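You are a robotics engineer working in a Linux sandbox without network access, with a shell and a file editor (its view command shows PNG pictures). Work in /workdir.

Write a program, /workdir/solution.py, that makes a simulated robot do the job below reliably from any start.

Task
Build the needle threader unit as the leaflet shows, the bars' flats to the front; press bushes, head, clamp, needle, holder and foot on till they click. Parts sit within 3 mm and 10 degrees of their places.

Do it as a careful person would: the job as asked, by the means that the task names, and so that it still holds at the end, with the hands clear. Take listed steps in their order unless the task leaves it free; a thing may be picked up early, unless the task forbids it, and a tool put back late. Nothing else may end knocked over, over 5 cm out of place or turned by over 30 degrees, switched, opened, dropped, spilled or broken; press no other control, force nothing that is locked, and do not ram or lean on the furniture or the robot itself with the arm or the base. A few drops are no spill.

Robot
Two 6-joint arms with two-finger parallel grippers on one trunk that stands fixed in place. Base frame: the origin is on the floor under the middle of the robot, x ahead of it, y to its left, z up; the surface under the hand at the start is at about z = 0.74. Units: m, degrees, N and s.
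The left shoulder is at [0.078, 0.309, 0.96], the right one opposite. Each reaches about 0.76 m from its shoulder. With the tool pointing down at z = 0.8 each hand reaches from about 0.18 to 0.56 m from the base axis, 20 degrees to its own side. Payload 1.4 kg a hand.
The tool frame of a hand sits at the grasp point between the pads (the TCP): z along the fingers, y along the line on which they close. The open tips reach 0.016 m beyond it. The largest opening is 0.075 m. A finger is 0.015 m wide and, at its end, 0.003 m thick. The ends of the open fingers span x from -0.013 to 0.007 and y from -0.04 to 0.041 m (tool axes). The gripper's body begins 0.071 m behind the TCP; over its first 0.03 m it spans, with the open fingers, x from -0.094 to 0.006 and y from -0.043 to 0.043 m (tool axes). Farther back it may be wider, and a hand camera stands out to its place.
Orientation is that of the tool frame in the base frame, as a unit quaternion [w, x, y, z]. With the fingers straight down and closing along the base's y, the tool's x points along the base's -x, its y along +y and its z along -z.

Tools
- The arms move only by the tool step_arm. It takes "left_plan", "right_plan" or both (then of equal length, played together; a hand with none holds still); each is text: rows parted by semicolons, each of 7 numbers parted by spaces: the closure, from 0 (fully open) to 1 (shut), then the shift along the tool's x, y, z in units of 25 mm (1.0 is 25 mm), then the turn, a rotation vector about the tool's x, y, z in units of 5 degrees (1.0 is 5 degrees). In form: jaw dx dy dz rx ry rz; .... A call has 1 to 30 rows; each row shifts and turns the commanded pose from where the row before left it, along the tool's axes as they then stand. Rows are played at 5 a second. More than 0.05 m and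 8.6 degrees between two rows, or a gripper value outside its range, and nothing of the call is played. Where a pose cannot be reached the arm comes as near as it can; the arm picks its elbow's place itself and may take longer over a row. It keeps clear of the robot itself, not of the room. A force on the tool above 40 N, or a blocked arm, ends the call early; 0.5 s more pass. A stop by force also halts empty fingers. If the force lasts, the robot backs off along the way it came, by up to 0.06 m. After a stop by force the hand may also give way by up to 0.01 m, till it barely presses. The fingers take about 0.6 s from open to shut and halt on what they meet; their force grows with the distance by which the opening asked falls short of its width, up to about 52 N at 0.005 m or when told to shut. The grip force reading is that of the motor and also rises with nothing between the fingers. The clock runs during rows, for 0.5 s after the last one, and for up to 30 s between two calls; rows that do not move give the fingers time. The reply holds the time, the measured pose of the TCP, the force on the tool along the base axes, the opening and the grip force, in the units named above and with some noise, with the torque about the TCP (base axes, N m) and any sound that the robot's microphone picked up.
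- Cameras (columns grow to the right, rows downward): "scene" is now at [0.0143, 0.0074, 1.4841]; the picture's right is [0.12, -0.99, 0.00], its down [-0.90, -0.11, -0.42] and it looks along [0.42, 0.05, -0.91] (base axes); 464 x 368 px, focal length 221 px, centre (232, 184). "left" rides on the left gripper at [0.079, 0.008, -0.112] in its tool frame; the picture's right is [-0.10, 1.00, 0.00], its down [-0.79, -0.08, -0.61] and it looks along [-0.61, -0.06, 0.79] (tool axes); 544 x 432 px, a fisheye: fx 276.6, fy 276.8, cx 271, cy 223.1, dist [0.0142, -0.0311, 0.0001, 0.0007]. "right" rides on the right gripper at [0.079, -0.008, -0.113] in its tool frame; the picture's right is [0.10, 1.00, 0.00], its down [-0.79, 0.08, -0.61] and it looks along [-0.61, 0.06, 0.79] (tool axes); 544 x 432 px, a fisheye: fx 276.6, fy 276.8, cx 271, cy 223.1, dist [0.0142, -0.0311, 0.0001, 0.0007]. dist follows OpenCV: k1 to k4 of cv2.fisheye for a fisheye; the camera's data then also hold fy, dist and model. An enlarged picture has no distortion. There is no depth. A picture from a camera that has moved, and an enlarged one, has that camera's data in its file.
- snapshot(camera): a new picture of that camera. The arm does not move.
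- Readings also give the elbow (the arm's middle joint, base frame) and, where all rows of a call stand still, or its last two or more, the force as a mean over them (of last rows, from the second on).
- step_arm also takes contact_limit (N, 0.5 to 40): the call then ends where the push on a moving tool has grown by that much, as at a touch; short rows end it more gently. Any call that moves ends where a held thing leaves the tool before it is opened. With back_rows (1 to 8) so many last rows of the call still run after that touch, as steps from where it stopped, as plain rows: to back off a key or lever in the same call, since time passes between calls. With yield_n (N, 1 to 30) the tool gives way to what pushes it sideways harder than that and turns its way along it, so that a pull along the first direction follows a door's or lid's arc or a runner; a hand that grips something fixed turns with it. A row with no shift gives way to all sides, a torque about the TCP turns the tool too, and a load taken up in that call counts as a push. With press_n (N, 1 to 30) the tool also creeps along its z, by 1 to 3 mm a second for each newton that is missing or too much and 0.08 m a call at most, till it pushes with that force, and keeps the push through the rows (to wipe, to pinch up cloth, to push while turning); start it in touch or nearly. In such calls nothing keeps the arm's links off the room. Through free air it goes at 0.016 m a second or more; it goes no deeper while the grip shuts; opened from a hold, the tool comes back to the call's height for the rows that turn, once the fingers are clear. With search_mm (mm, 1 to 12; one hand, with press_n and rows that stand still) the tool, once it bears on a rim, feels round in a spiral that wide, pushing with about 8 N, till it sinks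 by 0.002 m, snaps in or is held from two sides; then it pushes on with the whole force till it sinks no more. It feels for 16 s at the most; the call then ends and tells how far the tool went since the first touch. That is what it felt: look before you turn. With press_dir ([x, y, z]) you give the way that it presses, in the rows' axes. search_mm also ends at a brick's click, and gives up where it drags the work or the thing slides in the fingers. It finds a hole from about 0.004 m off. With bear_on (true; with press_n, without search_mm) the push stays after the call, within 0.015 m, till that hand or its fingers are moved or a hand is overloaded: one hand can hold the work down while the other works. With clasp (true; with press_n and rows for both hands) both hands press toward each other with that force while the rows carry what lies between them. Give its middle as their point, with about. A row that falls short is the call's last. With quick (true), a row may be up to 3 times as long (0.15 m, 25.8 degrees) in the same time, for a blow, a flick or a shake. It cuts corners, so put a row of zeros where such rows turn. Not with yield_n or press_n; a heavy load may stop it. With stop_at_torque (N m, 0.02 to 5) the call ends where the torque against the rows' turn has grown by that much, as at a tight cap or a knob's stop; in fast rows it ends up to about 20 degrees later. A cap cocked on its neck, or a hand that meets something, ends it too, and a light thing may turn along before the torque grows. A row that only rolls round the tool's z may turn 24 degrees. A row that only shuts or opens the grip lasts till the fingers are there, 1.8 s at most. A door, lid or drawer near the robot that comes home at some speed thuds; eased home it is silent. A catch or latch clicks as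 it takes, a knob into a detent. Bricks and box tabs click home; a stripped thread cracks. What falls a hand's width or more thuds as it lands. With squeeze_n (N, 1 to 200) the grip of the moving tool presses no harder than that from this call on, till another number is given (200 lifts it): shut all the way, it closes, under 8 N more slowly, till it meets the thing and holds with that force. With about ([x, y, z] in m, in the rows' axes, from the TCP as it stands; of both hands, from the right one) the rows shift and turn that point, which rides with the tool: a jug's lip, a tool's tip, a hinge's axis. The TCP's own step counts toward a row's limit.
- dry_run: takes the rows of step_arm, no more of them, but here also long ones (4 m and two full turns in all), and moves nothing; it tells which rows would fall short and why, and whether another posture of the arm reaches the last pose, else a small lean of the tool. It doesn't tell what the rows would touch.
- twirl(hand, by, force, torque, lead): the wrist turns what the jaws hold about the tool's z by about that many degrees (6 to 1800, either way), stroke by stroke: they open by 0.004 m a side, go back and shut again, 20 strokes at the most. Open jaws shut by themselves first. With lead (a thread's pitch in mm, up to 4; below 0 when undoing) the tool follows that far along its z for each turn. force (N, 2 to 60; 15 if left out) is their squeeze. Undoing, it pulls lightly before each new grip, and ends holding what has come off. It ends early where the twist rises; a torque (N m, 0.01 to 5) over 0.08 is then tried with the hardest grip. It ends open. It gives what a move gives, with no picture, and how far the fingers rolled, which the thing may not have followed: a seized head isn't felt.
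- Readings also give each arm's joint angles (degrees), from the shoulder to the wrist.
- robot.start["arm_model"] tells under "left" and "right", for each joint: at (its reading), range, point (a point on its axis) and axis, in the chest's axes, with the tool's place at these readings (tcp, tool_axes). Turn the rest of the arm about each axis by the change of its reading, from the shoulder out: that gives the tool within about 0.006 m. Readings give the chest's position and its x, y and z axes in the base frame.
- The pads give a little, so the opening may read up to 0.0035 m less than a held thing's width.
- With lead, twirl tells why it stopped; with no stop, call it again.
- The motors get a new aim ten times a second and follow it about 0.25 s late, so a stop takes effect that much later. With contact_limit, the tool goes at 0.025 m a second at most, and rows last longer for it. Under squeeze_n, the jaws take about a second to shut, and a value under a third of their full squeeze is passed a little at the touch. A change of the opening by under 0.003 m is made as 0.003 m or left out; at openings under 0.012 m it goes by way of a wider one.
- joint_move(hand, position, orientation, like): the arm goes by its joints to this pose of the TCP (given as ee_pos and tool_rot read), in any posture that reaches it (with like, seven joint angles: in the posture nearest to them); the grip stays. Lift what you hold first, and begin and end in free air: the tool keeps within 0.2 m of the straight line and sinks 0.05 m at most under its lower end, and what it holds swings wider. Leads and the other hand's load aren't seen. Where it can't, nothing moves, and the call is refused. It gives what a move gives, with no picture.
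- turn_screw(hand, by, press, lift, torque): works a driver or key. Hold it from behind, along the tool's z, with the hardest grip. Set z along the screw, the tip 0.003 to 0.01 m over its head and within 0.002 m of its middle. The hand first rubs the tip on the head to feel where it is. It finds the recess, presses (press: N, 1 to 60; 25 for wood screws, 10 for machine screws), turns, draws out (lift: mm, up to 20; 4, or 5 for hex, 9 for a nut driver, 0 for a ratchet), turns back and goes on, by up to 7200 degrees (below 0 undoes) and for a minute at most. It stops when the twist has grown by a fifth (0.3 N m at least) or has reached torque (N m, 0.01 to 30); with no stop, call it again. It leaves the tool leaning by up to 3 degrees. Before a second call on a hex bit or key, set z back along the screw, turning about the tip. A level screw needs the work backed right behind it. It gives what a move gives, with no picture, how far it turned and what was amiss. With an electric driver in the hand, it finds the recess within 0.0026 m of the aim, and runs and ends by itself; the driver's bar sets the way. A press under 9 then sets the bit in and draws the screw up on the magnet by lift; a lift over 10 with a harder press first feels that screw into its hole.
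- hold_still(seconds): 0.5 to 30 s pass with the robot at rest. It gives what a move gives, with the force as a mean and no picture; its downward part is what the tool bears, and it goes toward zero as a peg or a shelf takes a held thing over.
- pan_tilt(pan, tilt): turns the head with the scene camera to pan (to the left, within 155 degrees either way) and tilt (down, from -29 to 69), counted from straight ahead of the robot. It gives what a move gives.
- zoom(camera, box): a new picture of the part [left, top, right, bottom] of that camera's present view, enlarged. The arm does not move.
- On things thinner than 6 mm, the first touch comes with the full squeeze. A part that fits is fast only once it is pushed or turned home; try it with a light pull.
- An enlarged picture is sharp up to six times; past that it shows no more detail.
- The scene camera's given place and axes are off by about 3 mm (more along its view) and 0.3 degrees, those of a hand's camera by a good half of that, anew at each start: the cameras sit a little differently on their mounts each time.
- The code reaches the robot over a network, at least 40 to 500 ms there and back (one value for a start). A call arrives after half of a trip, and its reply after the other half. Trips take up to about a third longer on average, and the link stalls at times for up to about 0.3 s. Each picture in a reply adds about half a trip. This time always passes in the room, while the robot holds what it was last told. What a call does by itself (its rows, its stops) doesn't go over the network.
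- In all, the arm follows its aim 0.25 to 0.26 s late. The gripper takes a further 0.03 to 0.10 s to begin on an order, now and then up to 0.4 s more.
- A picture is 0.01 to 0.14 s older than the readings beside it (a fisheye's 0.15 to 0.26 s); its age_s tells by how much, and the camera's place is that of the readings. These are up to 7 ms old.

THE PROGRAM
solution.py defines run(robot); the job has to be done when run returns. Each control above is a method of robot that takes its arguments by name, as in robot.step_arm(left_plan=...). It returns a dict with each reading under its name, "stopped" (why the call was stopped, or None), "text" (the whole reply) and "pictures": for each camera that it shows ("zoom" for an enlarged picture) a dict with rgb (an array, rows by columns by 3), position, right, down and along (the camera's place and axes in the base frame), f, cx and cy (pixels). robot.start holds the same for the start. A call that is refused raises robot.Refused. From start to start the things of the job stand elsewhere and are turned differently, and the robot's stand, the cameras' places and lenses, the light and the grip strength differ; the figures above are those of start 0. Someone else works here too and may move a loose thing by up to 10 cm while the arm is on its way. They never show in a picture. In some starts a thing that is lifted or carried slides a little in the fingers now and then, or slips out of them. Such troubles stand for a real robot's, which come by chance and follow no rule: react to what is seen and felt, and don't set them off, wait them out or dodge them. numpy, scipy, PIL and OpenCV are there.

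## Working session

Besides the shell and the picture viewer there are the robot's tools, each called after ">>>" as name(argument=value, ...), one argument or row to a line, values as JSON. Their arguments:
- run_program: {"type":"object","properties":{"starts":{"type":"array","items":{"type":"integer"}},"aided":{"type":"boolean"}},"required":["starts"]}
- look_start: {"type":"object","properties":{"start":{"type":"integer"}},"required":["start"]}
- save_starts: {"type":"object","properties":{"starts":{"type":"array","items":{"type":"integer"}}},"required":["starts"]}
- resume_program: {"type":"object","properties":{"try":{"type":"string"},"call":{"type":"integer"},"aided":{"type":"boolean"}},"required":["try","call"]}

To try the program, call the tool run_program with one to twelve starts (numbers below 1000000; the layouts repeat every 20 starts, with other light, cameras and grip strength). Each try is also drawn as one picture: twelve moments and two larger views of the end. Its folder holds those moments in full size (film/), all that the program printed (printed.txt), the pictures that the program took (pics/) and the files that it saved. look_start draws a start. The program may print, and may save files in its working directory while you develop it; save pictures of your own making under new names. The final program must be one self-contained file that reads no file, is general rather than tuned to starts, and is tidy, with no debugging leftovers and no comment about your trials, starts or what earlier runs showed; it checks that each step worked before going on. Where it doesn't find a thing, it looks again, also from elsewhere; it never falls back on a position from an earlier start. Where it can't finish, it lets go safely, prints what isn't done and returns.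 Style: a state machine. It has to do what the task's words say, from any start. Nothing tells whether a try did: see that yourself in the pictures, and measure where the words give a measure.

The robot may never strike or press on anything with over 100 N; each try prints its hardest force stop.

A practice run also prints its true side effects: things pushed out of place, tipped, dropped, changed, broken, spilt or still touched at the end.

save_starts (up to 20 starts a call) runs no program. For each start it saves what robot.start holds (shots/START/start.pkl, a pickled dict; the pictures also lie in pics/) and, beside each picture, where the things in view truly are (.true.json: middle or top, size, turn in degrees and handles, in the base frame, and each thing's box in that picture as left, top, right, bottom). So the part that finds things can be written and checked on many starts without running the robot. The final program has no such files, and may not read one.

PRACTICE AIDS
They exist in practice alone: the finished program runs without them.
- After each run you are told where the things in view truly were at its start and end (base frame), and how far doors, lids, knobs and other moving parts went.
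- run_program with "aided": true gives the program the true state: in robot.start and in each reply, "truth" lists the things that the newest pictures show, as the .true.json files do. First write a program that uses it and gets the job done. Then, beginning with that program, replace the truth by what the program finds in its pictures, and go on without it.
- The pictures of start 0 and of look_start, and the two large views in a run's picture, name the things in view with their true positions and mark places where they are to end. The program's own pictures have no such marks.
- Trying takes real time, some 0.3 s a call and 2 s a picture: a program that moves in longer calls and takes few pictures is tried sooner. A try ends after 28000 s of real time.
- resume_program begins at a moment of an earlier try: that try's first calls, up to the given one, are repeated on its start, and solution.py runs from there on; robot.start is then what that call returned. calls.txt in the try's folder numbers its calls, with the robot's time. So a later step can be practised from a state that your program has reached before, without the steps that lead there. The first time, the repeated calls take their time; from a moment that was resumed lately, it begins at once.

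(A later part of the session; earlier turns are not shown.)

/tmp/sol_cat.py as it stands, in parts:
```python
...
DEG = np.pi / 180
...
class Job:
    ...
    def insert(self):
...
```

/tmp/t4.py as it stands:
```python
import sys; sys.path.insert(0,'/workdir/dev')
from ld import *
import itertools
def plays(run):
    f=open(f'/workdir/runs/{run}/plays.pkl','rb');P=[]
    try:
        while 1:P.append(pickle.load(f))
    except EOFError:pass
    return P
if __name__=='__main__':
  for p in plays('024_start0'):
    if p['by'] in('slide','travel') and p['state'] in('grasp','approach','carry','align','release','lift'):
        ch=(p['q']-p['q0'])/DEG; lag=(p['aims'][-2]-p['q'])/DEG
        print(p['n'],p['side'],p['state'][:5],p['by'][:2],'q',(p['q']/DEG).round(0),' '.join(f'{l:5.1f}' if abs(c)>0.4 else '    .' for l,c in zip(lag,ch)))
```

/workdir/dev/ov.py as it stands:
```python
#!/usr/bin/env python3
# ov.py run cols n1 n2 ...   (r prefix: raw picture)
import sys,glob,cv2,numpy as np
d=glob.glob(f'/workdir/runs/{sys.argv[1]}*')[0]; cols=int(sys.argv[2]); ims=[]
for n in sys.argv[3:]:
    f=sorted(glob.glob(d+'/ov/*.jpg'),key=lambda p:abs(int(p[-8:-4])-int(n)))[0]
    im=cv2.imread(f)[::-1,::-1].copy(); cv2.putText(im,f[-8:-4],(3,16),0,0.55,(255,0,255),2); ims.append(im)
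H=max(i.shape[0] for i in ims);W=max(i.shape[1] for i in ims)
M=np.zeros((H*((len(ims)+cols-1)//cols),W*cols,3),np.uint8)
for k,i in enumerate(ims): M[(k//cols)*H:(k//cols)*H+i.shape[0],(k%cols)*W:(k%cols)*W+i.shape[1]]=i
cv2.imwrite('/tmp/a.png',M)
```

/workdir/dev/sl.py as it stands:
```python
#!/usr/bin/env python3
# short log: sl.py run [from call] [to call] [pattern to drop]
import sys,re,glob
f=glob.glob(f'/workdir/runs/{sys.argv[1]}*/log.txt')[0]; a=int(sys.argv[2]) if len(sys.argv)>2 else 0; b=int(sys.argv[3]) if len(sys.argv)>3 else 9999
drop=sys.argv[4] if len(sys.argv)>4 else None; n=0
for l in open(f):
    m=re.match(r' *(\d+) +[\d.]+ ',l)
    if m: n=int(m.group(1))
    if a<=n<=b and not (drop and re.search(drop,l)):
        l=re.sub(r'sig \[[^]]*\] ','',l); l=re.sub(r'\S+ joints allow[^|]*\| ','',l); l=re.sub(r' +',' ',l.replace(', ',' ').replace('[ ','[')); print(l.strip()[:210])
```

```bash
cd /workdir; python3 dev/sl.py 030 0 999 'nudge|# real|settle|alt|MOVED|fit |true|slide|wiggle|ALIGN|ENGAGE|INSERT' | cut -c1-190
```

```text
82 136.1 SEEN 0 off [-0.14 0.2 1.6 ] tilt [-0.21 -0.45] hand [0.4 -0.2 0.2 -0. 0. 0.1] inhand [0.1 0.2 0.2 0.1 -0.1 -0.5] [(0.85 0) (0.761 0)]
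83 138.8 push depth 1.0 xy [0.4 1.1] tilt [-0. -0.2] M [0.02 -0.02 0.02] F [-0.28 -0.04 5.12]
84 140.2 push depth 0.2 xy [-0.3 0.3] tilt [-0.2 -0.3] M [-0.01 0.02 0. ] F [0.76 -0.9 12.89]
85 141.5 push depth -0.4 xy [-0.7 0.5] tilt [0.1 -0.3] M [0.06 -0.02 -0.01] F [0.91 -1.24 18.04]
87 141.5 SEEN 21 off [-0.28 0.41 1.33] tilt [-0.24 -0.38] hand [-0.4 0.2 -1.4 -0.2 -0.2 0.1] inhand [0. 0.1 0.1 0. -0. 0.4] [(0.85 0) (0.761 0)]
88 144.0 push depth -2.0 xy [-1.4 0.9] tilt [0.3 -0.5] M [-0.03 0.16 0.01] F [-0.01 -0.18 21.25]
89 145.3 push depth -2.5 xy [-1.8 1.3] tilt [0.3 -0.5] M [-0.12 0.11 -0.02] F [-0.94 0.76 24.64]
91 145.3 SEEN 27 off [-0.63 0.71 0.82] tilt [0.09 -0.41] hand [-2.4 0.5 -2.3 -0.3 -0.5 0.1] inhand [-0. 0.7 0.5 0.2 0.2 0. ] [(0.849 0) (0.761 0)]
92 147.7 push depth -5.6 xy [-3.5 2.2] tilt [0.6 -0.9] M [-0.07 0.18 0. ] F [0.32 -0.39 26.46]
93 149.2 push depth -8.2 xy [-4. 2.3] tilt [0.9 -1. ] M [-0.08 0.18 0. ] F [0.35 -0.5 28.18]
95 149.2 SEEN 33 off [-1.32 0.87 -0.9 ] tilt [-1.51 -1.09] hand [-5.1 0.9 -7.4 -0.3 -1.3 0. ] inhand [-0.4 1.2 -1.2 -0.4 -1.5 -0.3] [(0.849 0) (0.761 0)]
95 149.2 rock 3 1
96 151.6 push depth -8.1 xy [-4.3 2.3] tilt [1. -1.1] M [-0.07 0.15 -0.01] F [0.4 0.2 27.6]
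96 151.6 rock 3 -1
97 153.0 push depth -7.9 xy [-4.1 1.7] tilt [1. -1.1] M [-0.14 0.16 0.01] F [1.6 -1.8 29.7]
97 153.0 rock 4 1
98 154.3 push depth -8.2 xy [-4.1 2.5] tilt [1. -1.1] M [-0.16 0.15 0.01] F [-0.5 -1.2 29.1]
98 154.3 rock 4 -1
99 155.7 push depth -8.2 xy [-4. 2.5] tilt [1. -1.1] M [-0.06 0.16 0.08] F [0.4 -0.7 29.4]
99 155.7 rock 5 1
100 157.1 push depth -8.1 xy [-3.9 2.6] tilt [1.1 -1.2] M [-0.08 0.14 -0.03] F [-0.3 -0.8 27.5]
100 157.1 rock 5 -1
101 158.4 push depth -8.0 xy [-4.8 1.7] tilt [1. -1.1] M [-0.1 0.15 0.02] F [0.2 0.2 28.8]
103 158.4 SEEN end off [-0.32 0.58 0.46] tilt [-0.21 -0.59] hand [-5.5 2.2 -7.2 -0.4 -1.3 -0.1] inhand [0.1 0.2 0.2 0. -0.2 -1.1] [(0.849 0) (0.761 0)]
104 161.5 push depth 0.1 xy [-0.9 0.2] tilt [0. -0.3] M [-0.02 0. 0. ] F [-0.8 -0.4 7. ]
104 161.5 open
105 163.5 !! step_arm None left hand out of reach approached as far as the arm can: row 1 (row 1: the arm can't take that pose from this posture; short by 0.0 m and 3.0 degrees) | heard: sna
105 163.5 push depth 1.1 xy [-0.4 0.1] tilt [0. -0.3] M [0. 0.01 -0.01] F [-0.39 0.18 0.28]
106 164.5 push depth 0.9 xy [0.4 0.8] tilt [-1.5 1. ] M [0.02 0.13 0.03] F [3.4 -3.2 3.4]
106 164.5 grip
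107 166.8 push depth 0.9 xy [0.9 1. ] tilt [-1.7 1.2] M [0.03 0.1 0. ] F [2.82 -2.66 3.79]
107 166.8 BACK_OFF rear bush gap 14.5 off [0.95 0.98 0.87] tilt [-1.69 1.23] yaw 45.8
108 170.0 !! step_arm None heard: pop
172 255.4 push depth 181.1 xy [-40.8 37.2] tilt [-46.2 33.7] M [0.01 -0.03 -0.05] F [0.3 -0.1 1.6]
173 257.0 push depth 180.3 xy [-41.4 37. ] tilt [-46.3 33.6] M [-0.04 0.02 -0.04] F [0.5 1.9 0.9]
174 258.6 push depth 177.8 xy [-41. 36.8] tilt [-46.3 33.5] M [-0.02 -0.02 -0.01] F [1.6 -1. 0.1]
177 268.7 BACK_OFF rear bush gap 14.5 off [-43.05 35.21 170.93] tilt [-46. 33.74] yaw 53.8
179 281.9 !! step_arm stopped in row 27 (left hand): the force on the tool passed its limit at 48 N (the readings are from after the stop); the commanded pose is now the measured one stops s
179 281.9 TROUBLE stopped in row 27 (left hand): the force on the tool passed its limit at 48 N (the readings are from after the stop); the commanded pose is now the measured one
179 281.9 RECOVER rear bush
181 286.2 CARRY rear bush gap 14.5 off [-52.37 40.93 -18.69] tilt [-38.95 26.92] yaw 52.8
196 314.1 push depth 7.9 xy [-0.4 0.2] tilt [0.5 -0.7] M [0.02 0.04 -0.03] F [-0.1 0.6 2.2]
197 315.7 push depth 1.8 xy [-0.5 0.8] tilt [0.8 -1.1] M [0.11 0.11 0.03] F [-0.9 0.4 0. ]
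200 317.9 SEEN 0 off [-0.26 0.78 2.04] tilt [0.5 -0.73] hand [0.1 0.4 -0.3 0.1 -0. -0.1] inhand [0. 0.5 0.1 1. -0.1 -0.3] [(0.85 1) (0.761 0)]
201 320.5 push depth 1.3 xy [-0.3 0.4] tilt [-0.1 0. ] M [0.03 -0.03 0.01] F [0.26 -0.95 6.1 ]
202 322.1 push depth 0.1 xy [-1. 0.6] tilt [0.1 -0.1] M [0.06 -0.05 -0.01] F [0.05 -0.74 14.23]
203 323.4 push depth -0.4 xy [-1.4 1. ] tilt [0.1 -0.3] M [0. -0.05 0.02] F [-0.15 -0.62 19. ]
205 323.4 SEEN 21 off [-0.35 1.06 1.75] tilt [0.56 -0.67] hand [-1.3 0.6 -1.6 -0.1 -0.4 -0.1] inhand [-0. 0.6 0.2 1. 0.1 -0. ] [(0.849 1) (0.761 0)]
206 325.9 push depth -2.8 xy [-2.8 1.9] tilt [0.4 -0.5] M [-0.01 0.01 0.01] F [-0.29 -0.51 21.49]
207 327.2 push depth -3.4 xy [-2.9 2.4] tilt [0.5 -0.5] M [-0.02 -0.01 0.01] F [0.97 -1.1 24.49]
209 327.2 SEEN 27 off [-0.38 1.08 0.95] tilt [0.36 -0.54] hand [-4. 0.8 -3. -0.1 -0.8 -0.1] inhand [0. 0.6 0.3 0.7 0. -0.2] [(0.849 1) (0.761 0)]
210 329.7 push depth -7.9 xy [-4.3 2.6] tilt [0.9 -0.9] M [-0.02 0.01 0. ] F [0.53 -1.23 26.32]
211 331.1 push depth -8.0 xy [-4.5 2.4] tilt [0.9 -0.9] M [-0.03 0.03 -0.02] F [0.48 -1.22 27.74]
213 331.1 SEEN 33 off [-0.28 0.96 0.84] tilt [0.3 -0.43] hand [-6.1 1.8 -7.2 -0.2 -1.3 -0.2] inhand [0. 0.4 0.2 0.6 0. 0.1] [(0.849 1) (0.761 0)]
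213 331.1 rock 3 1
214 333.6 push depth -8.0 xy [-4.6 2.3] tilt [0.9 -0.9] M [0. 0.01 0.04] F [-0.1 -1. 28.5]
214 333.6 rock 3 -1
215 335.0 push depth -8.0 xy [-4.3 2.4] tilt [0.9 -0.9] M [-0.09 0. -0.01] F [0.9 -0.7 29.1]
215 335.0 rock 4 1
216 336.4 push depth -8.2 xy [-4.5 2.4] tilt [0.9 -0.9] M [-0.04 -0.02 0.03] F [-0.7 -0.8 29.5]
216 336.4 rock 4 -1
217 337.7 push depth -8.2 xy [-4.8 1.9] tilt [0.9 -0.9] M [-0.02 -0.04 0.04] F [-0.4 -0.3 29.3]
217 337.7 rock 5 1
218 339.1 push depth -8.2 xy [-4.5 2.1] tilt [0.8 -1. ] M [-0.04 0.03 -0.04] F [1. -0.8 28.9]
218 339.1 rock 5 -1
219 340.4 push depth -8.3 xy [-4.7 1.9] tilt [0.8 -0.9] M [-0.05 -0.01 0. ] F [-0.1 -0.9 29.8]
221 340.4 SEEN end off [-0.57 1.61 1.65] tilt [-0.37 -0.97] hand [-5.9 1.7 -8. -0.7 -1.5 0.3] inhand [0.1 0.7 0.4 0.7 -0.2 0.1] [(0.849 1) (0.761 0)]
222 343.5 push depth 0.1 xy [-1.1 0.3] tilt [-0.1 -0.3] M [0.01 -0.02 0.01] F [0.1 -0.2 7.5]
222 343.5 open
223 344.9 !! step_arm None heard: snap | stops so far: 1 the hardest at 48 N
223 344.9 push depth 0.3 xy [-0.2 1.1] tilt [-0.1 -0.3] M [-0.01 0.02 0.05] F [-0.51 -0.15 3.81]
224 345.9 push depth 0.6 xy [-0.3 0.7] tilt [-0.2 -0.2] M [0.02 -0.01 0. ] F [-0.1 0.5 1.8]
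224 345.9 grip
225 348.2 push depth 0.8 xy [-0.7 0.1] tilt [-0. -0.1] M [0.04 -0.05 0.03] F [-0.39 -0.14 0.64]
225 348.2 BACK_OFF rear bush gap 14.5 off [-0.74 0.12 0.81] tilt [-0.04 -0.11] yaw 45.2
226 351.4 !! step_arm None heard: pop | stops so far: 1 the hardest at 48 N
240 369.9 push depth 4.6 xy [-0.5 0.7] tilt [1.2 -0.8] M [-0.01 0.03 0.03] F [0.1 0.6 0.8]
244 374.1 SEEN 0 off [-0.27 0.92 2.1 ] tilt [0.7 -0.33] hand [0.1 0.7 -0.7 0. -0. -0.1] inhand [0. 0.6 0.2 0.9 -0. -0.2] [(0.85 1) (0.761 0)]
245 376.6 push depth 1.0 xy [-0.3 0.4] tilt [0.1 0.2] M [-0.04 0.02 0.04] F [-0.64 0.01 6.2 ]
246 377.9 push depth 0.3 xy [-0.6 0.9] tilt [0.2 0.1] M [-0.01 0. 0.01] F [-0.63 0.23 13.17]
247 379.3 push depth -0.7 xy [-2.4 1. ] tilt [0.4 -0.1] M [-0.02 -0.03 -0.01] F [0.38 -0.66 18.62]
249 379.3 SEEN 21 off [-0.32 1.14 1.8 ] tilt [0.63 -0.38] hand [-2.2 1.1 -1.9 -0.1 -0.4 -0.1] inhand [0. 0.5 0.2 0.8 0. -0.1] [(0.849 1) (0.761 0)]
250 381.9 push depth -2.3 xy [-3.4 1.9] tilt [0.6 -0.3] M [-0.01 0.02 0.06] F [0.47 -0.61 21.15]
251 383.2 !! step_arm None heard: snap | stops so far: 1 the hardest at 48 N
251 383.2 push depth -3.1 xy [-3.2 1.8] tilt [0.7 -0.3] M [0.03 -0.08 0.06] F [-0.28 -1.16 24.51]
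253 383.2 SEEN 27 off [-0.31 0.89 0.86] tilt [0.43 -0.11] hand [-3.6 1.5 -2.9 -0.2 -0.7 -0.1] inhand [0. 0.3 0.2 0.4 0.1 -0.2] [(0.849 0) (0.761 0)]
255 383.2 SEEN end off [-0.32 0.9 0.87] tilt [0.27 -0.02] hand [-3.6 1.5 -3. -0.2 -0.7 -0.1] inhand [0. 0.3 0.3 0.2 0. -0.6] [(0.849 0) (0.761 0)]
256 387.4 push depth -0.1 xy [-0.6 0.8] tilt [0.2 0. ] M [0.06 -0.14 -0.05] F [-2.8 2. 4.5]
256 387.4 open
257 388.9 push depth 0.3 xy [-1.5 -0.4] tilt [0.3 0.3] M [0.01 -0.04 0.01] F [-1.43 0.62 2.52]
258 389.9 push depth 0.3 xy [-1.6 -0.7] tilt [0.4 0.3] M [0.04 -0.02 -0.01] F [-0.9 0.6 1.7]
258 389.9 grip
259 392.3 push depth 0.9 xy [-0.7 0.4] tilt [0.2 0.1] M [0.03 -0.01 0.03] F [-0.26 0.15 0.63]
259 392.3 BACK_OFF rear bush gap 14.5 off [-0.71 0.41 0.95] tilt [0.22 0.11] yaw 45.1
260 395.5 !! step_arm None heard: pop | stops so far: 1 the hardest at 48 N
269 406.9 push depth 8.2 xy [-0.6 0.3] tilt [1.1 -0.1] M [0.04 0.07 -0.01] F [-1.4 1.1 1.6]
270 408.4 push depth 8.0 xy [-0.8 0.1] tilt [1.1 -0.3] M [-0.03 0.03 0.04] F [-1.2 1.8 3. ]
271 410.0 push depth 7.9 xy [-0.8 -0. ] tilt [1.1 -0.3] M [0.01 0.05 -0.01] F [-0.8 1. 2.5]
275 415.8 SEEN 0 off [-0.11 0.91 2.05] tilt [0.34 -0.22] hand [0. 1.1 -0.1 0.1 0.1 -0.1] inhand [0.1 0.5 0.2 0.7 -0.1 -0.8] [(0.85 0) (0.761 0)]
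276 418.4 push depth 1.4 xy [-0.3 0.4] tilt [-0.2 0.3] M [0.03 -0.03 -0.01] F [0.35 -0.46 5.66]
277 419.9 push depth 0.5 xy [-0.2 1.1] tilt [-0.2 0.2] M [0. -0.05 -0.03] F [-0.6 -0.37 13.98]
278 421.2 push depth -0.2 xy [-0.9 1.1] tilt [0.1 -0. ] M [0.03 -0.03 0.03] F [-0.76 -0.54 19.44]
280 421.2 SEEN 21 off [-0.11 1. 1.63] tilt [0.18 -0.27] hand [-1. 0.8 -1.5 -0.1 -0.2 -0.1] inhand [0. 0.2 0. 0.6 -0.1 -1.3] [(0.849 0) (0.761 0)]
281 423.8 !! step_arm None heard: snap | stops so far: 1 the hardest at 48 N
281 423.8 push depth -1.6 xy [-2.2 0. ] tilt [0.1 -0.1] M [0.03 -0.15 0.01] F [-1.98 0.56 22.17]
283 423.8 SEEN end off [-0.36 0.94 0.94] tilt [0.26 -0.02] hand [-1.7 1.8 -1.9 -0.2 -0.4 -0.2] inhand [-0. 0.4 0.3 0.4 0.2 -0.4] [(0.849 0) (0.761 0)]
284 427.0 push depth 0.3 xy [-0.1 0.7] tilt [-0.1 0.1] M [0.03 -0.04 0.03] F [-1.4 0.6 4.5]
284 427.0 open
285 429.2 push depth 1.4 xy [-0.5 -0.3] tilt [-0.3 0.1] M [0. -0.01 0.02] F [-0.14 0.12 -0.18]
286 430.2 push depth 0.7 xy [-0.6 0.4] tilt [-0.2 0. ] M [0.02 0.03 -0.03] F [0.3 -0.7 0.2]
286 430.2 grip
287 432.6 push depth 0.7 xy [-0.3 0.6] tilt [-0.2 0. ] M [0.02 0. 0. ] F [-0.37 0.28 0.54]
```

```bash
cd /workdir; grep -A1 -E '^(10[3-8]) ' runs/030_start105/raw.txt | cut -c1-420; python3 - <<'E'
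import sys; sys.path.insert(0,'/workdir/dev'); sys.path.insert(0,'/tmp')
from ld import *
from t4 import plays
for p in plays('030_start105'):
    if 101<=p['n']<=114: print(p['n'],p['by'],'aim',p['aims'][-1]/DEG,'q',p['q']/DEG)
E
grep -h -o -E 'out of reach[^|]*|keeps clear[^|]*' runs/02[2-8]*/raw.txt | cut -c1-200 | sed 's/[0-9.]\+/N/g' | sort | uniq -c;  grep -h -v -E '^[0-9]' runs/028*/raw.txt | sed 's/[-0-9.]\+/N/g' | tr '|' '\n' | sed 's/^ *//; s/ *$//' | sort | uniq -c | sort -rn | head -20 | cut -c1-220
```

```text
103 zoom {'camera': 'left', 'box': [206, 123, 336, 253]}
   
104 step_arm -0.51950 -0.00973 -0.61027 0.01609; 1.00000 -0.52538 -0.00552 -0.52202 -0.00936 -0.61022 0.01753; 1.00000 -0.53589 -0.00654 -0.52432 -0.00900 -0.61017 0.01897'}
   left joints allow a turn about the tool's z of: [110.0, -120.0]
105 step_arm 0000 0.00000 0.00000 0.00000 0.00000 0.00000; 0.70667 0.00000 0.00000 0.00000 0.00000 0.00000 0.00000; 0.70667 0.00000 0.00000 0.00000 0.00000 0.00000 0.00000'}
   left hand out of reach, approached as far as the arm can: row 1 (row 1: the arm can't take that pose from this posture; short by 0.0 m and 3.0 degrees) | left joints allow a turn about the tool's z of: [120.0, -120.0] | heard: snap
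106 step_arm {'left_plan': '0.70667 -0.58484 -0.00820 -0.56518 -0.00923 -0.65369 0.02192'}
   left joints allow a turn about the tool's z of: [120.0, -120.0]
107 step_arm 00 0.00000 0.00000 0.00000; 1.00000 0.00000 0.00000 0.00000 0.00000 0.00000 0.00000; 1.00000 0.00000 0.00000 0.00000 0.00000 0.00000 0.00000', 'squeeze_n': 200}
   left joints allow a turn about the tool's z of: [120.0, -120.0]
108 step_arm 000 0.00000 0.00000 0.00000 0.00000 0.00000; 1.00000 0.00000 0.00000 0.00000 0.00000 0.00000 0.00000; 1.00000 0.29637 0.01334 0.53179 0.01349 0.29193 -0.01350'}
   left joints allow a turn about the tool's z of: [120.0, -120.0] | heard: pop
101 press aim [-40.72  52.07  79.05  53.29  91.67   3.58] q [-40.91  42.61  72.78  48.71  92.68   2.73]
104 press aim [-40.72  43.04  73.58  49.27  92.49   3.37] q [-40.78  41.68  72.58  48.56  92.54   2.65]
105 open_to aim [-40.72  43.04  73.58  49.27  92.49   3.37] q [-40.75  41.75  72.25  48.83  92.55   2.66]
106 press aim [-40.72  41.45  72.62  48.56  92.64   3.33] q [-40.61  39.47  76.38  44.95  92.57   2.68]
107 grip aim [-40.72  41.45  72.62  48.56  92.64   3.33] q [-40.53  39.25  76.79  44.49  92.61   2.61]
108 slide aim [-40.53  37.8   73.63  48.47  92.6    2.6 ] q [-40.58  34.65  80.17  41.97  92.6    2.67]
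111 slide aim [-40.7   40.17  72.32  49.1   92.82   3.44] q [-40.52  36.16  79.56  42.54  92.63   2.89]
112 nudge aim [-40.52  36.28  79.22  42.54  92.63   1.61] q [-40.53  34.57  83.18  37.96  92.59   1.36]
113 nudge aim [-40.53  34.18  83.18  38.56  92.59   1.36] q [-40.58  31.05  87.47  34.2   92.53   1.41]
114 nudge aim [-40.58  31.81  87.47  34.2   92.53   1.6 ] q [-40.65  30.88  90.97  30.23  92.39   1.42]
   2410 left joints allow a turn about the tool's z of: [N, N]
   1061 
    704 right joints allow a turn about the tool's z of: [N, N]
    274 stops so far: N
     21 heard: snap
      9 stopped in row N (left hand): the arm was blocked (hand on something outside); the commanded pose is now the measured one
      3 heard: pop
```

```bash
cd /workdir; python3 dev/sl.py 028_start104 118 330 'nudge|# real|alt|MOVED|true|fit ' | cut -c1-140 | head -120
```

```text
118 179.0 push depth 0.6 xy [-0. 0.4] tilt [-0.3 -0.3] F [1.78 -0.91 5.9 ]
119 180.2 push depth -0.2 xy [-0.2 0.7] tilt [-0.2 -0.3] F [0.2 0.25 8.46]
120 181.3 push depth -0.8 xy [-1.2 -0.5] tilt [-0.1 -0.3] F [0.72 0.29 13.66]
121 182.5 push depth -1.7 xy [-1.9 -0.4] tilt [0.1 -0.4] F [0.46 -0.11 18.46]
122 183.7 !! step_arm None heard: snap
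122 183.7 push depth -5.4 xy [-3.3 1. ] tilt [0.6 -0.6] F [-0.51 0.69 23.44]
123 185.2 push depth 0.3 xy [1.4 3.4] tilt [-0. -0.5] F [0.9 -0.6 3.3]
123 185.2 RELEASE front bush gap 14.7 off [1.34 3.42 0.29] tilt [-0.02 -0.5 ] yaw -14.5
125 189.6 slide 35 miss [1.6 1.63 2.58 0.01 -0.27 -0.15] F [2.5 -1.6 -0.1] gap 29.7
125 189.6 CHECK front bush
126 189.6 CHOOSE front bush
126 189.6 PLAN presser bar
126 189.6 APPROACH presser bar right (32 45) (32 45) at [573. -97. 750.]
134 208.2 GRASP presser bar
135 211.3 slide 22 miss [-0.96 3.52 -0.1 0.12 -0. 0.3 ] F [-0.6 -0.3 -0.2] gap 21.0
136 212.5 settle [-1. 3.6 -0.1 0.1 -0. 0.3] 1 -> [-0.5 1.8 -0.4 0.2 0. 0.1]
137 215.1 slide 15 miss [-0.42 -1.17 -2.78 -0.24 0.08 -0.14] F [-2.4 0. -0.6] gap 21.0
138 216.2 settle [-0.4 -1.2 -2.8 -0.2 0.1 -0.1] 1 -> [-0.2 -0.1 -0.4 -0. -0. 0.1]
139 216.2 settle [0. 0.1 -0.2 0.1 -0.1 0.2] 0 -> [0. 0.1 -0.2 0.1 -0.1 0.2]
141 219.3 LIFT presser bar gap 6.0 off [ 52.84 -187.75 -25.8 ] tilt [0.14 -0.23] yaw 0.5 hold [-0.27 0.57 -0.2 0.36 0.03 0.56]
142 223.1 slide 39 miss [2.48 -2.35 5.88 0.06 -0.4 -0.41] F [0.2 -0.2 -1.5] gap 6.0
142 223.1 CARRY presser bar gap 6.0 off [ 49.58 -185.47 7.28] tilt [0.54 -0.17] yaw 0.9
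145 229.5 ALIGN presser bar gap 6.0 off [-1.66 -2.3 86.56] tilt [0.5 0.84] yaw 0.7 hold [-0.48 0.77 -0.28 0.38 0.2 1.01]
146 232.1 slide 4 miss [-1.46 3.1 2.21 0.46 -0.16 0.43] F [1.8 1. -0.8] gap 6.0
160 248.6 settle [-1.3 3.9 1.3 0.5 -0.2 0.4] 14 -> [-1.3 -3.4 -2.9 -0.4 -0.2 -0.1]
168 257.9 settle [-2.1 -2.6 -2.7 -0.3 -0.1 -0. ] 7 -> [0.2 -0. -1.4 -0.3 -0.9 -0.6]
183 275.8 settle [1.5 -2.1 -1.5 -0. -0.9 -0.9] 14 -> [0.5 -0.2 0.4 0.2 -0.6 -0.5]
193 286.6 settle [-0.1 1. 0.9 0.5 -0.6 -0.8] 9 -> [-0.1 0.4 0.2 0.2 -0.7 -0.7]
193 286.6 ENGAGE presser bar gap 6.0 off [0.63 0.04 82.22] tilt [0.74 0.21] yaw 0.7
194 288.0 push depth 77.4 xy [-0.1 0.2] tilt [1.1 0.5] F [-3.6 -2.3 0.3]
195 289.4 push depth 77.3 xy [-0.1 0.3] tilt [1.1 0.5] F [-5.9 -4. 0.3]
196 290.8 push depth 77.4 xy [-0.2 0.5] tilt [1.1 0.5] F [-2.7 -3. 0.7]
197 293.9 wiggle 0.5 depth 77.4 -> 77.5 [0.29 0.79 0.09] F [-3. -2.8 2. ]
198 297.1 wiggle 1.2 depth 77.5 -> 77.5 [0.26 0.38 -0.02] F [-3.3 -2.8 1.6]
199 300.3 wiggle 2 depth 77.5 -> 77.6 [1.06 -0.31 0.1 ] F [-3.6 -1.9 2. ]
199 300.3 BACK_OFF presser bar gap 6.0 off [1.57 1.67 77.55] tilt [1. 0.39] yaw 0.8
200 302.6 slide 10 miss [-0.47 -0.86 -0.1 -0. 0.22 -0. ] F [-1.7 -1.1 -1.3] gap 6.0
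202 302.6 ALIGN presser bar gap 6.0 off [3.06 1.26 88.13] tilt [0.77 0.47] yaw 0.6 hold [-0.02 0.41 -0.2 0.03 0.31 1.55]
203 305.4 slide 6 miss [-1.83 1.82 4.84 0.54 -0.59 0.16] F [2.7 1.8 0.2] gap 6.0
212 315.9 settle [-0.9 2.7 3.9 0.5 -0.6 0.2] 9 -> [-0.2 -0.5 -0.9 -0.6 -0.9 -0.2]
217 321.0 settle [0.1 -0.6 -0.3 -0.5 -0.7 -0.1] 4 -> [-0.3 0.1 -0.1 -0.1 -0.6 -0.8]
217 321.0 ENGAGE presser bar gap 6.0 off [0.8 0.42 82.53] tilt [0.55 -0.12] yaw 0.8
218 322.4 push depth 77.1 xy [0.2 0.3] tilt [0.8 0.1] F [-5.3 -3.2 -0.5]
219 323.8 push depth 77.2 xy [-0.3 0.9] tilt [0.8 0.2] F [-3.5 -2.9 0.6]
220 325.2 push depth 77.3 xy [-0.4 0.9] tilt [0.8 0.2] F [-3.3 -2.3 2. ]
221 328.4 wiggle 0.5 depth 77.3 -> 77.5 [1.45 2.57 0.16] F [-3.2 -2.3 1.8]
222 331.5 wiggle 1.2 depth 77.5 -> 77.7 [2.96 -0.15 0.17] F [-0.4 -0.6 1.8]
223 334.7 wiggle 2 depth 77.7 -> 77.7 [0.1 0.11 -0. ] F [-0.8 -1.8 2.6]
223 334.7 BACK_OFF presser bar gap 6.0 off [4.74 4.16 77.66] tilt [0.48 -0.18] yaw 0.8
224 337.1 slide 10 miss [-0.53 -0.05 2.05 0.05 -0.06 0.02] F [-3.7 -3. -2.7] gap 6.0
226 337.1 ALIGN presser bar gap 6.0 off [5.87 3.17 86.17] tilt [0.38 0.01] yaw 0.6 hold [-0.03 0.42 -0.2 0.05 0.31 1.55]
227 339.8 slide 7 miss [-2.23 2.85 0.14 0.18 -0.15 0.45] F [2.2 1.7 -0.6] gap 6.0
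229 342.2 settle [-2.1 3.1 -0.8 0.2 -0.2 0.4] 2 -> [-0.1 0. 0.1 -0.8 -0.8 0.4]
231 343.7 settle [0.7 -0.4 0.5 -0.7 -0.8 0.4] 1 -> [0.1 0.1 0.2 -0.6 -0.8 0. ]
231 343.7 ENGAGE presser bar gap 6.0 off [0.39 0.41 82.28] tilt [0.81 -0.62] yaw -0.0
232 345.1 push depth 77.4 xy [-0.4 0.4] tilt [1.1 -0.3] F [-6.2 -4.4 -0.2]
233 346.4 push depth 77.6 xy [-0.5 0.7] tilt [1.1 -0.3] F [-1.6 -0.5 2.6]
234 347.8 push depth 77.4 xy [-0.6 1. ] tilt [1.2 -0.4] F [-4.5 -3.7 1.3]
235 350.9 wiggle 0.5 depth 77.4 -> 77.5 [1.85 1.19 0.07] F [-3. -2.1 1.2]
236 354.1 wiggle 1.2 depth 77.5 -> 77.3 [0.38 -0.08 -0.21] F [-5.9 -5.6 0.5]
237 357.3 wiggle 2 depth 77.3 -> 77.6 [0.16 0.28 0.29] F [-2.3 -2.8 0.8]
237 357.3 BACK_OFF presser bar gap 6.0 off [2.53 2.51 77.61] tilt [0.77 -0.45] yaw -0.2
238 359.7 slide 10 miss [-1.14 -1.58 -1.71 -0.25 0.12 -0.09] F [-4.2 -4.3 -2.7] gap 6.0
240 359.7 ALIGN presser bar gap 6.0 off [2. 1.42 86.18] tilt [0.76 -0.17] yaw -0.6 hold [-0.31 0.25 -0.45 0.13 0.23 1.55]
241 362.2 slide 4 miss [-2.14 0.46 -2.44 -0.13 0.11 0.19] F [0.6 0.8 0.3] gap 6.0
250 372.7 settle [-2.5 0.2 -3.5 -0.1 0.1 0.2] 9 -> [-0.3 -0.2 0.4 -0.6 -0.8 1. ]
254 376.6 settle [0.7 -0.3 0.1 -0.3 -0.7 1. ] 3 -> [-0. -0.1 -0.3 0. -0.5 0.4]
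254 376.6 ENGAGE presser bar gap 6.0 off [0.5 0.57 82.75] tilt [0.5 0.02] yaw -0.4
255 377.9 push depth 74.4 xy [-1. 1.] tilt [1.1 0.6] F [-5.2 -4.8 -1.2]
255 377.9 INSERT presser bar gap 6.0 off [-1. 1. 74.37] tilt [1.1 0.57] yaw -0.2
256 380.7 slide 15 miss [-1.96 -0.38 -15.02 -1.04 1.09 0.01] F [-2.1 -2.3 -1.2] gap 6.0
260 388.0 wiggle 0.5 depth 73.2 -> 66.2 [1.54 0.58 -6.89] F [-5.2 -4.7 -0.8]
261 390.8 slide 16 miss [-6.92 -3.84 -15.35 -1.74 2. 0.21] F [0.3 -1.1 1.9] gap 6.0
265 398.0 wiggle 0.5 depth 66.3 -> 66.4 [0.26 -0.07 0.1 ] F [-3.5 -3.1 1. ]
266 401.2 wiggle 1.2 depth 66.4 -> 66.3 [0.2 0.21 -0.11] F [-4.3 -4. 0.6]
267 404.4 wiggle 2 depth 66.3 -> 66.2 [0.34 0.17 -0.11] F [-3. -3.1 0.4]
267 404.4 BACK_OFF presser bar gap 6.0 off [14.45 10.24 66.22] tilt [-2.23 -1.94] yaw -0.2
268 406.8 slide 11 miss [-2.51 -1.42 -2.53 -0.16 0.16 0.08] F [-0.2 0. 0.5] gap 6.0
270 406.8 ALIGN presser bar gap 6.0 off [19.4 13.25 82.81] tilt [-2.78 -2.54] yaw -0.0 hold [0.04 0.54 -0.06 0.16 0.18 1.57]
271 410.4 slide 19 miss [-3.01 -0.39 -8.11 -0.4 0.57 0.05] F [-2.9 -4.2 -2. ] gap 6.0
284 427.8 settle [-4.2 -1.2 -9.2 -0.4 0.6 0.1] 13 -> [-0.4 -0.3 0.2 0.6 -0.9 -1.8]
299 444.7 settle [-0.9 -0.2 0.7 0.5 -0.7 -1.8] 14 -> [1.7 -2.7 -3.6 2.2 -2.8 -2. ]
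314 463.6 settle [-1.4 -0.4 -3.8 2.2 -2.7 -1.8] 14 -> [1.6 1.6 4.8 1. -5. 0.7]
317 466.7 !! step_arm None heard: pop
319 469.4 !! step_arm None heard: snap
329 483.1 settle [2.2 1.1 5.2 1.4 -5.1 0.8] 14 -> [11.4 5.9 10.4 3.3 -6.1 -2.9]
330 483.1 ENGAGE presser bar gap 6.0 off [0.95 0.55 59.63] tilt [0.66 -0.29] yaw 2.7
330 483.1 INSERT presser bar gap 6.0 off [0.95 0.55 59.63] tilt [0.66 -0.29] yaw 2.7
```

```bash
cd /workdir; python3 dev/sl.py 028_start104 140 345 'nudge|# real|alt|settle|push|wiggle|slide|MOVED [^f]|MOVED fo|MOVED fron' | grep -E 'true|MOVED|fit' | cut -c1-130 | head -70;  python3 dev/ov.py 028_start104 4 193 202 254 270
```

```text
141 219.3 fit Z all 0.71/542 part 0.72/185 right [-0.2 1.0 0.3 -0.1 0.0 -0.2] presser b [-0.2 0.2 -0.0 0.2 0.1 0.5]
141 219.3 true presser bar [-3. 2.1 2.7] yaw 0/0 tilt 0/0
144 229.5 fit W all 0.53/1475 part 0.59/202 right [2.8 -1.4 0.8 0.2 0.3 -0.4] presser b [-0.1 0.1 -0.0 0.0 0.2 -0.0]
144 229.5 true presser bar [-4.4 2.3 2.3] yaw -1/0 tilt 1/1
145 229.5 fit Z all 0.60/1716 part 0.90/119 right [0.5 0.0 0.9 -0.0 -0.0 0.0] presser b [-0.2 0.2 -0.1 0.0 0.2 0.5]
145 229.5 true presser bar [-4.5 2. 3.3] yaw -1/1 tilt 1/1
161 248.6 fit Z all 0.59/1660 part 0.92/120 right [-0.3 -0.9 0.4 0.0 -0.0 0.0] presser b [-0.2 0.2 -0.1 0.0 0.2 0.4]
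161 248.6 true presser bar [-4.1 1.3 3.7] yaw -1/-0 tilt 0/0
169 257.9 fit Z all 0.59/1725 part 0.88/119 right [0.3 3.4 -0.6 -0.2 -0.0 -0.2] presser b [0.3 0.4 0.3 -0.1 0.3 0.6]
169 257.9 true presser bar [-4.8 1.4 2.9] yaw 0/1 tilt 1/1
184 275.8 fit Z all 0.60/1685 part 0.80/119 right [0.2 -0.0 0.2 -0.0 0.0 -0.0] presser b [0.3 -0.1 0.1 -0.3 0.3 0.9]
184 275.8 true presser bar [-3.9 1.7 3.4] yaw 1/1 tilt 2/1
201 302.6 fit W all 0.52/1433 part 0.55/195 right [-0.5 -1.0 -0.5 0.1 -0.0 0.1] presser b [0.2 -0.2 0.0 -0.1 0.1 0.1]
201 302.6 true presser bar [-4. 2.5 3.2] yaw 1/-0 tilt 1/1
202 302.6 fit Z all 0.59/1669 part 0.81/119 right [0.2 -0.0 0.5 -0.0 0.0 0.0] presser b [0.2 -0.2 -0.0 -0.3 0.3 1.0]
202 302.6 true presser bar [-4.6 2. 3.8] yaw 1/0 tilt 1/1
213 315.9 fit Z all 0.59/1678 part 0.78/119 right [0.3 1.0 0.1 -0.1 -0.0 -0.1] presser b [0.1 -0.0 -0.0 -0.3 0.3 1.0]
213 315.9 true presser bar [-3.8 2.6 4.1] yaw 0/0 tilt 3/1
225 337.1 fit W all 0.53/1417 part 0.56/195 right [-0.4 -0.8 -0.5 0.1 0.0 0.0] presser b [0.2 -0.2 0.0 -0.1 0.0 0.2]
225 337.1 true presser bar [-3.3 2.2 3.3] yaw 1/-0 tilt 2/0
226 337.1 fit Z all 0.58/1653 part 0.79/120 right [0.1 -0.4 0.4 -0.0 -0.0 0.0] presser b [0.2 -0.1 -0.0 -0.3 0.3 1.0]
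226 337.1 true presser bar [-3.8 1.8 3.7] yaw 1/1 tilt 2/0
230 342.2 fit Z all 0.60/1680 part 0.80/118 right [0.3 1.0 -0.0 -0.0 -0.0 -0.0] presser b [0.2 -0.2 -0.0 -0.3 0.3 1.0]
230 342.2 true presser bar [-4.4 2.1 4. ] yaw 0/-1 tilt 2/1
239 359.7 fit W all 0.52/1393 part 0.56/195 right [2.8 -1.0 1.0 0.1 0.4 -0.1] presser b [0.2 -0.2 0.0 -0.1 0.1 0.1]
240 359.7 fit Z all 0.19/1681 part 0.80/120 right [1.1 -0.1 0.4 0.3 0.1 0.1] presser b [-0.0 -0.3 -0.3 -0.2 0.2 1.0]
240 359.7 true presser bar [-1.5 3.8 7.7] yaw 0/-1 tilt 2/1
251 372.7 fit Z all 0.17/1693 part 0.81/118 right [0.5 1.5 -0.7 0.0 0.0 -0.1] presser b [0.2 -0.2 0.0 -0.3 0.2 1.0]
251 372.7 true presser bar [-2.2 3.6 6.5] yaw 0/-1 tilt 2/1
269 406.8 fit W all 0.52/1294 part 0.59/215 right [-3.8 0.5 -1.5 -0.4 -0.4 -0.0] presser b [0.2 -0.1 0.1 -0.1 0.1 0.1]
270 406.8 fit Z all 0.58/1550 part 0.92/118 right [0.3 -0.1 0.4 -0.1 -0.0 -0.0] presser b [0.3 -0.0 0.1 -0.2 0.2 1.0]
270 406.8 true presser bar [-4.8 1.4 3.2] yaw 1/-0 tilt 4/4
285 427.8 fit Z all 0.61/1701 part 0.92/100 right [-0.3 0.1 0.6 0.0 -0.1 -0.1] presser b [-0.0 0.1 0.0 -0.0 0.1 1.0]
285 427.8 true presser bar [-5. 1.4 4.1] yaw 3/2 tilt 1/1
300 444.7 fit Z all 0.61/1799 part 0.94/109 right [-1.3 -3.4 0.8 0.2 -0.1 0.3] presser b [0.0 0.0 0.0 -0.1 0.1 1.1]
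300 444.7 true presser bar [-5.2 1.8 3.8] yaw 3/2 tilt 4/3
315 463.6 fit Z all 0.61/1804 part 0.85/90 right [0.5 1.4 0.1 -0.1 0.1 -0.2] presser b [0.2 -0.2 0.0 -0.2 0.2 1.1]
315 463.6 true presser bar [-4.1 1.6 4. ] yaw 1/-1 tilt 4/5
330 483.1 fit Z all 0.59/1773 part 0.41/111 right [-0.5 -1.5 0.2 0.1 -0.1 0.1] presser b [0.2 -0.1 0.0 -0.4 0.6 1.1]
339 503.5 fit Z all 0.60/1168 part 0.83/180 right [1.5 1.2 -0.0 -0.1 0.1 -0.1] presser b [-0.0 0.1 -0.3 -0.3 0.5 4.4]
```

View /tmp/a.png

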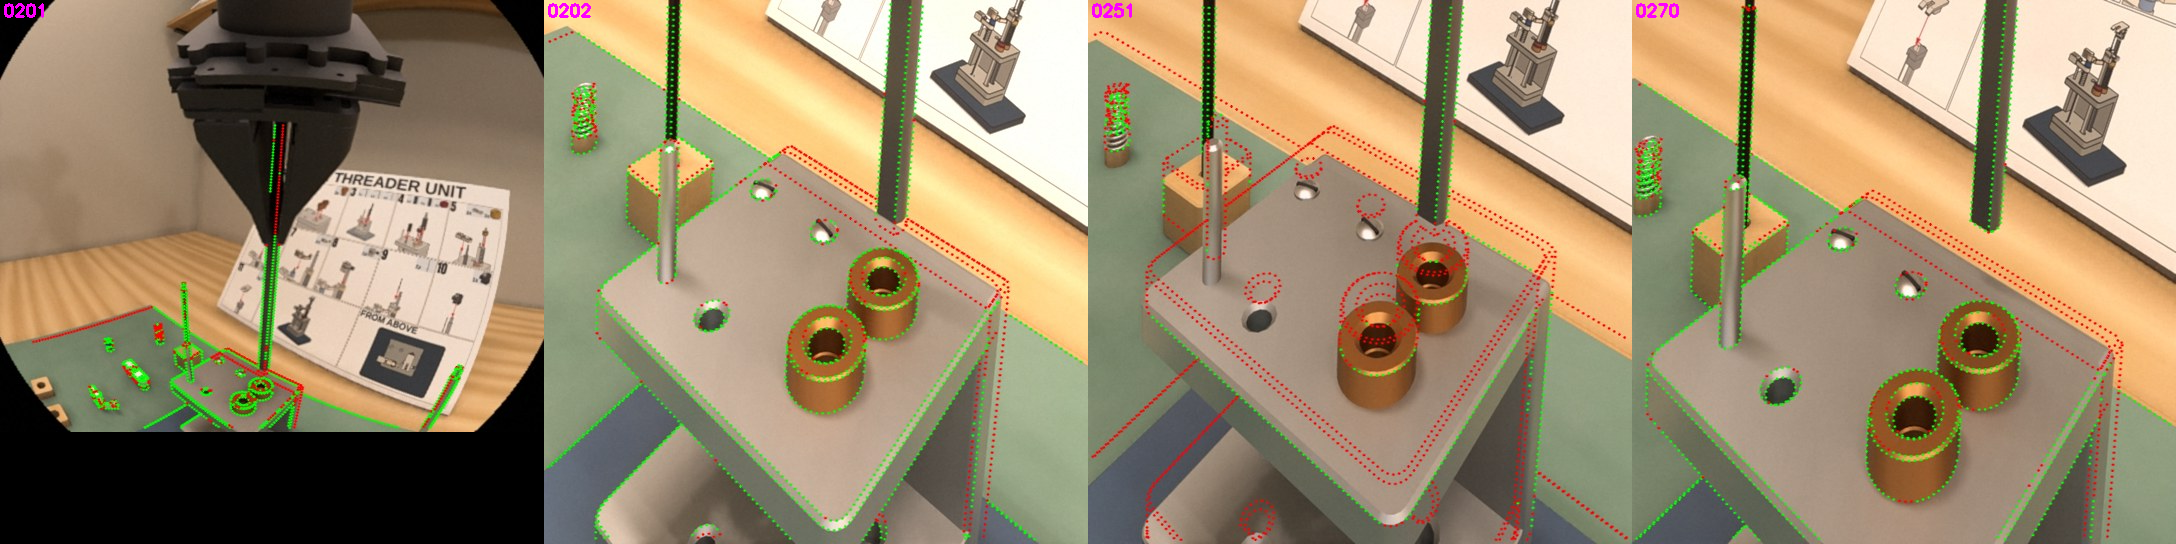

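```bash
cd /workdir; python3 dev/sl.py 028_start104 146 193 '# real|alt|MOVED|true' | cut -c1-130 | head -60; python3 - <<'E'
import sys; sys.path.insert(0,'/workdir/dev'); sys.path.insert(0,'/tmp')
from ld import *
from t4 import plays
for p in plays('028_start104'):
    if 142<=p['n']<=147: print(p['n'],p['by'],'lag',(p['aims'][-2]-p['q'])/DEG,'q',p['q']/DEG)
E
```

```text
146 232.1 slide 4 miss [-1.46 3.1 2.21 0.46 -0.16 0.43] F [1.8 1. -0.8] gap 6.0
147 233.2 nudge [0. -0. -0.27 -0. -0.75 0.09] [-0.05 0.07 -0.34 0.19 -0.74 -0.03]
148 234.4 nudge [0. -0. -0.15 0. 0. 0.51] [0.02 -0.13 -0.58 -0.25 0.04 0.58]
149 235.6 nudge [0. 0. 0.7 0. 0. 0. ] [0.11 0.24 0.67 0.3 0.01 0.06]
150 236.9 nudge [0. 0. -0.35 0. 0. -0.59] [-0. -0.17 -1. -0.15 -0.03 -0.31]
151 238.0 nudge [0. 0. 0.79 0. 0. -0.34] [-0.07 0.04 -0.05 0.07 -0.02 -0.3 ]
152 239.2 nudge [0. 0. 0.77 0. 0. 0.2 ] [-0.08 0.11 0.29 0.13 -0.08 0.18]
153 240.4 nudge [0. 0. 0.35 0. 0. 0.22] [0.06 0.08 0.68 0.16 0.23 0.23]
154 241.5 nudge [0. 0. -0.46 0. 0. 0.19] [-0.09 0.08 -1.07 0.18 -0.17 0.11]
155 242.7 nudge [0. 0. 0.32 0. 0. 0.22] [-0.01 -0.06 0.55 -0.06 0.02 0.19]
156 243.9 nudge [0. 0. -0.1 0. 0. 0.11] [0.01 -0.03 -0.53 -0.12 -0.15 0.19]
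157 245.1 nudge [0. 0. 0.51 0. 0. -0.38] [0.04 -0.12 1.26 -0.19 0.15 -0.23]
158 246.2 nudge [0. 0. -0.42 0. 0. -0.08] [0.05 0.05 -0.16 0.12 -0.09 -0.21]
159 247.4 nudge [0. 0.13 -0.48 0. 0. -0.3 ] [0.09 0.59 -0.85 0.17 0.18 -0.11]
160 248.6 nudge [0. -0.24 0. 0. 0. -0.28] [0.09 -0.05 -0.8 0.13 -0.1 -0.14]
160 248.6 settle [-1.3 3.9 1.3 0.5 -0.2 0.4] 14 -> [-1.3 -3.4 -2.9 -0.4 -0.2 -0.1]
161 248.6 fit Z all 0.59/1660 part 0.92/120 right [-0.3 -0.9 0.4 0.0 -0.0 0.0] presser b [-0.2 0.2 -0.1 0.0 0.2 0.4]
162 250.1 nudge [0. -0.23 0.69 0. 0. -0.2 ] [-0.11 0.1 -1.7 0.85 -0.18 -0.1 ]
163 251.6 nudge [0. 0.1 1.28 0. 0. 0. ] [-0.32 0.56 1. -0.21 -0.1 -0.07]
164 252.8 nudge [0. -0.48 0.58 0. -0.65 0. ] [0.05 -0.06 0.47 -0.04 -0.74 0.07]
165 254.0 nudge [0. -0.42 0.18 0. 0. -0.35] [-0.05 -0.13 0.24 0.3 -0.08 -0.31]
166 255.5 nudge [0. -0.13 -0.4 0. 0. 0. ] [0.07 -0.75 -0.12 -0.12 0.09 -0.07]
167 256.7 nudge [0. 0.46 -0.13 0. 0. -0.08] [-0.04 0.09 -0.11 0.09 -0. -0.25]
168 257.9 nudge [0. 0.42 -0.12 0. 0. 0.31] [-0.03 0.15 0.23 -0.2 -0.08 0.44]
168 257.9 settle [-2.1 -2.6 -2.7 -0.3 -0.1 -0. ] 7 -> [0.2 -0. -1.4 -0.3 -0.9 -0.6]
169 257.9 fit Z all 0.59/1725 part 0.88/119 right [0.3 3.4 -0.6 -0.2 -0.0 -0.2] presser b [0.3 0.4 0.3 -0.1 0.3 0.6]
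170 259.4 nudge [0. 0.13 0. 0. 0.54 0. ] [0.02 0.45 -0.21 0.2 0.35 0. ]
171 260.9 nudge [0. -0.2 0. 0. 0.25 0. ] [0.28 -0.79 0.11 -0.1 0.37 0.01]
172 262.1 nudge [0. 0.48 0. 0. 0.54 0. ] [-0. 0.9 -0.05 -0.1 0.29 -0.03]
173 263.3 nudge [0. -0.27 0. 0. 0. -0.57] [-0.15 -0.02 -0.12 0.33 -0.06 -0.5 ]
174 264.8 nudge [0. -0.12 -0.21 -0. 0. 0.49] [-0.08 -1.03 0.92 -0.28 -0.01 0.89]
175 266.0 nudge [0. 0.6 -0.64 0. 0. 0. ] [-0.08 0.09 -0.15 0.1 0.05 -0.16]
176 267.2 nudge [0. 0.55 -0.58 0. 0. 0.62] [-0.02 0.22 -0.06 0.03 -0.1 0.39]
177 268.4 nudge [0. 0.38 -0.56 0. 0. 0.18] [0.03 0.95 -2.1 0.06 -0.03 0.24]
178 269.5 nudge [0. -0.47 1.28 0. 0. -0.21] [-0.04 -0.46 3.36 -1.06 -0.24 0.09]
179 271.1 nudge [0. -0.62 -0.53 0. 0. -0.59] [0.09 -0.62 -0.43 0.15 -0.18 -0.92]
180 272.3 nudge [0. -0. -0.39 0. 0. -0.54] [0.01 0.15 -0.53 0.21 0.07 -0.45]
181 273.4 nudge [0. 0. -0.16 0. 0. -0.06] [-0.11 -0.22 -0.55 -0.37 -0.08 -0.44]
182 274.6 nudge [0. -0. 0.83 0. 0. 0.74] [0.03 0.14 0.39 0.24 0.03 0.64]
183 275.8 nudge [0. 0. 0.16 0. 0. 0.07] [0.03 -0.22 0.74 -0.38 0.03 0.22]
183 275.8 settle [1.5 -2.1 -1.5 -0. -0.9 -0.9] 14 -> [0.5 -0.2 0.4 0.2 -0.6 -0.5]
184 275.8 fit Z all 0.60/1685 part 0.80/119 right [0.2 -0.0 0.2 -0.0 0.0 -0.0] presser b [0.3 -0.1 0.1 -0.3 0.3 0.9]
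185 277.3 nudge [0. -0.1 0. 0. 0. 0.39] [0.01 -0.11 0.13 -0.04 -0.11 0.14]
186 278.4 nudge [0. 0. -0.15 0. 0. 0. ] [0.02 0.04 -0.03 -0.01 0.03 0.05]
187 279.6 nudge [0. 0. -0.13 0. 0. -0.11] [-0.04 0.03 -1.62 0.07 -0.17 -0.45]
188 280.8 nudge [0. 0. 1.31 0. 0. 0.24] [0.01 0.09 0.08 0.17 0.1 0.21]
189 282.0 nudge [0. 0. 1.04 0. 0. 0.2 ] [0.09 -0.06 1.41 -0.06 -0.01 0.17]
190 283.1 nudge [0. 0. -0.23 0. 0. -0.43] [-0.1 -0.03 0.02 -0.03 -0.13 -0.22]
191 284.3 nudge [0. 0. -0.19 0. 0. 0. ] [-0. 0.03 -0.05 0.02 -0.01 -0.06]
192 285.5 nudge [0. 0. -0.18 0. 0. 0. ] [-0.02 0.04 -0.14 0.04 0.21 0.04]
193 286.6 nudge [0. 0. 0. 0. 0. 0.51] [-0.06 -0.08 0.15 -0.14 -0.14 0.35]
193 286.6 settle [-0.1 1. 0.9 0.5 -0.6 -0.8] 9 -> [-0.1 0.4 0.2 0.2 -0.7 -0.7]
193 286.6 ENGAGE presser bar gap 6.0 off [0.63 0.04 82.22] tilt [0.74 0.21] yaw 0.7
142 slide lag [-0.27 -2.77 -1.49  1.54  0.08 -0.01] q [20.51 34.11 89.21 11.62 82.38 -7.13]
143 travel lag [0.37 0.96 0.06 0.14 1.31 1.03] q [42.93 46.33 49.32 39.63 98.67  9.03]
146 slide lag [ 0.3  -2.85  0.95 -1.83  0.9   1.  ] q [42.76 45.92 51.6  37.36 99.53  9.77]
147 nudge lag [ 0.05 -0.07  0.07 -0.19 -0.01  0.12] q [42.71 46.   51.26 37.55 98.79  9.74]
```

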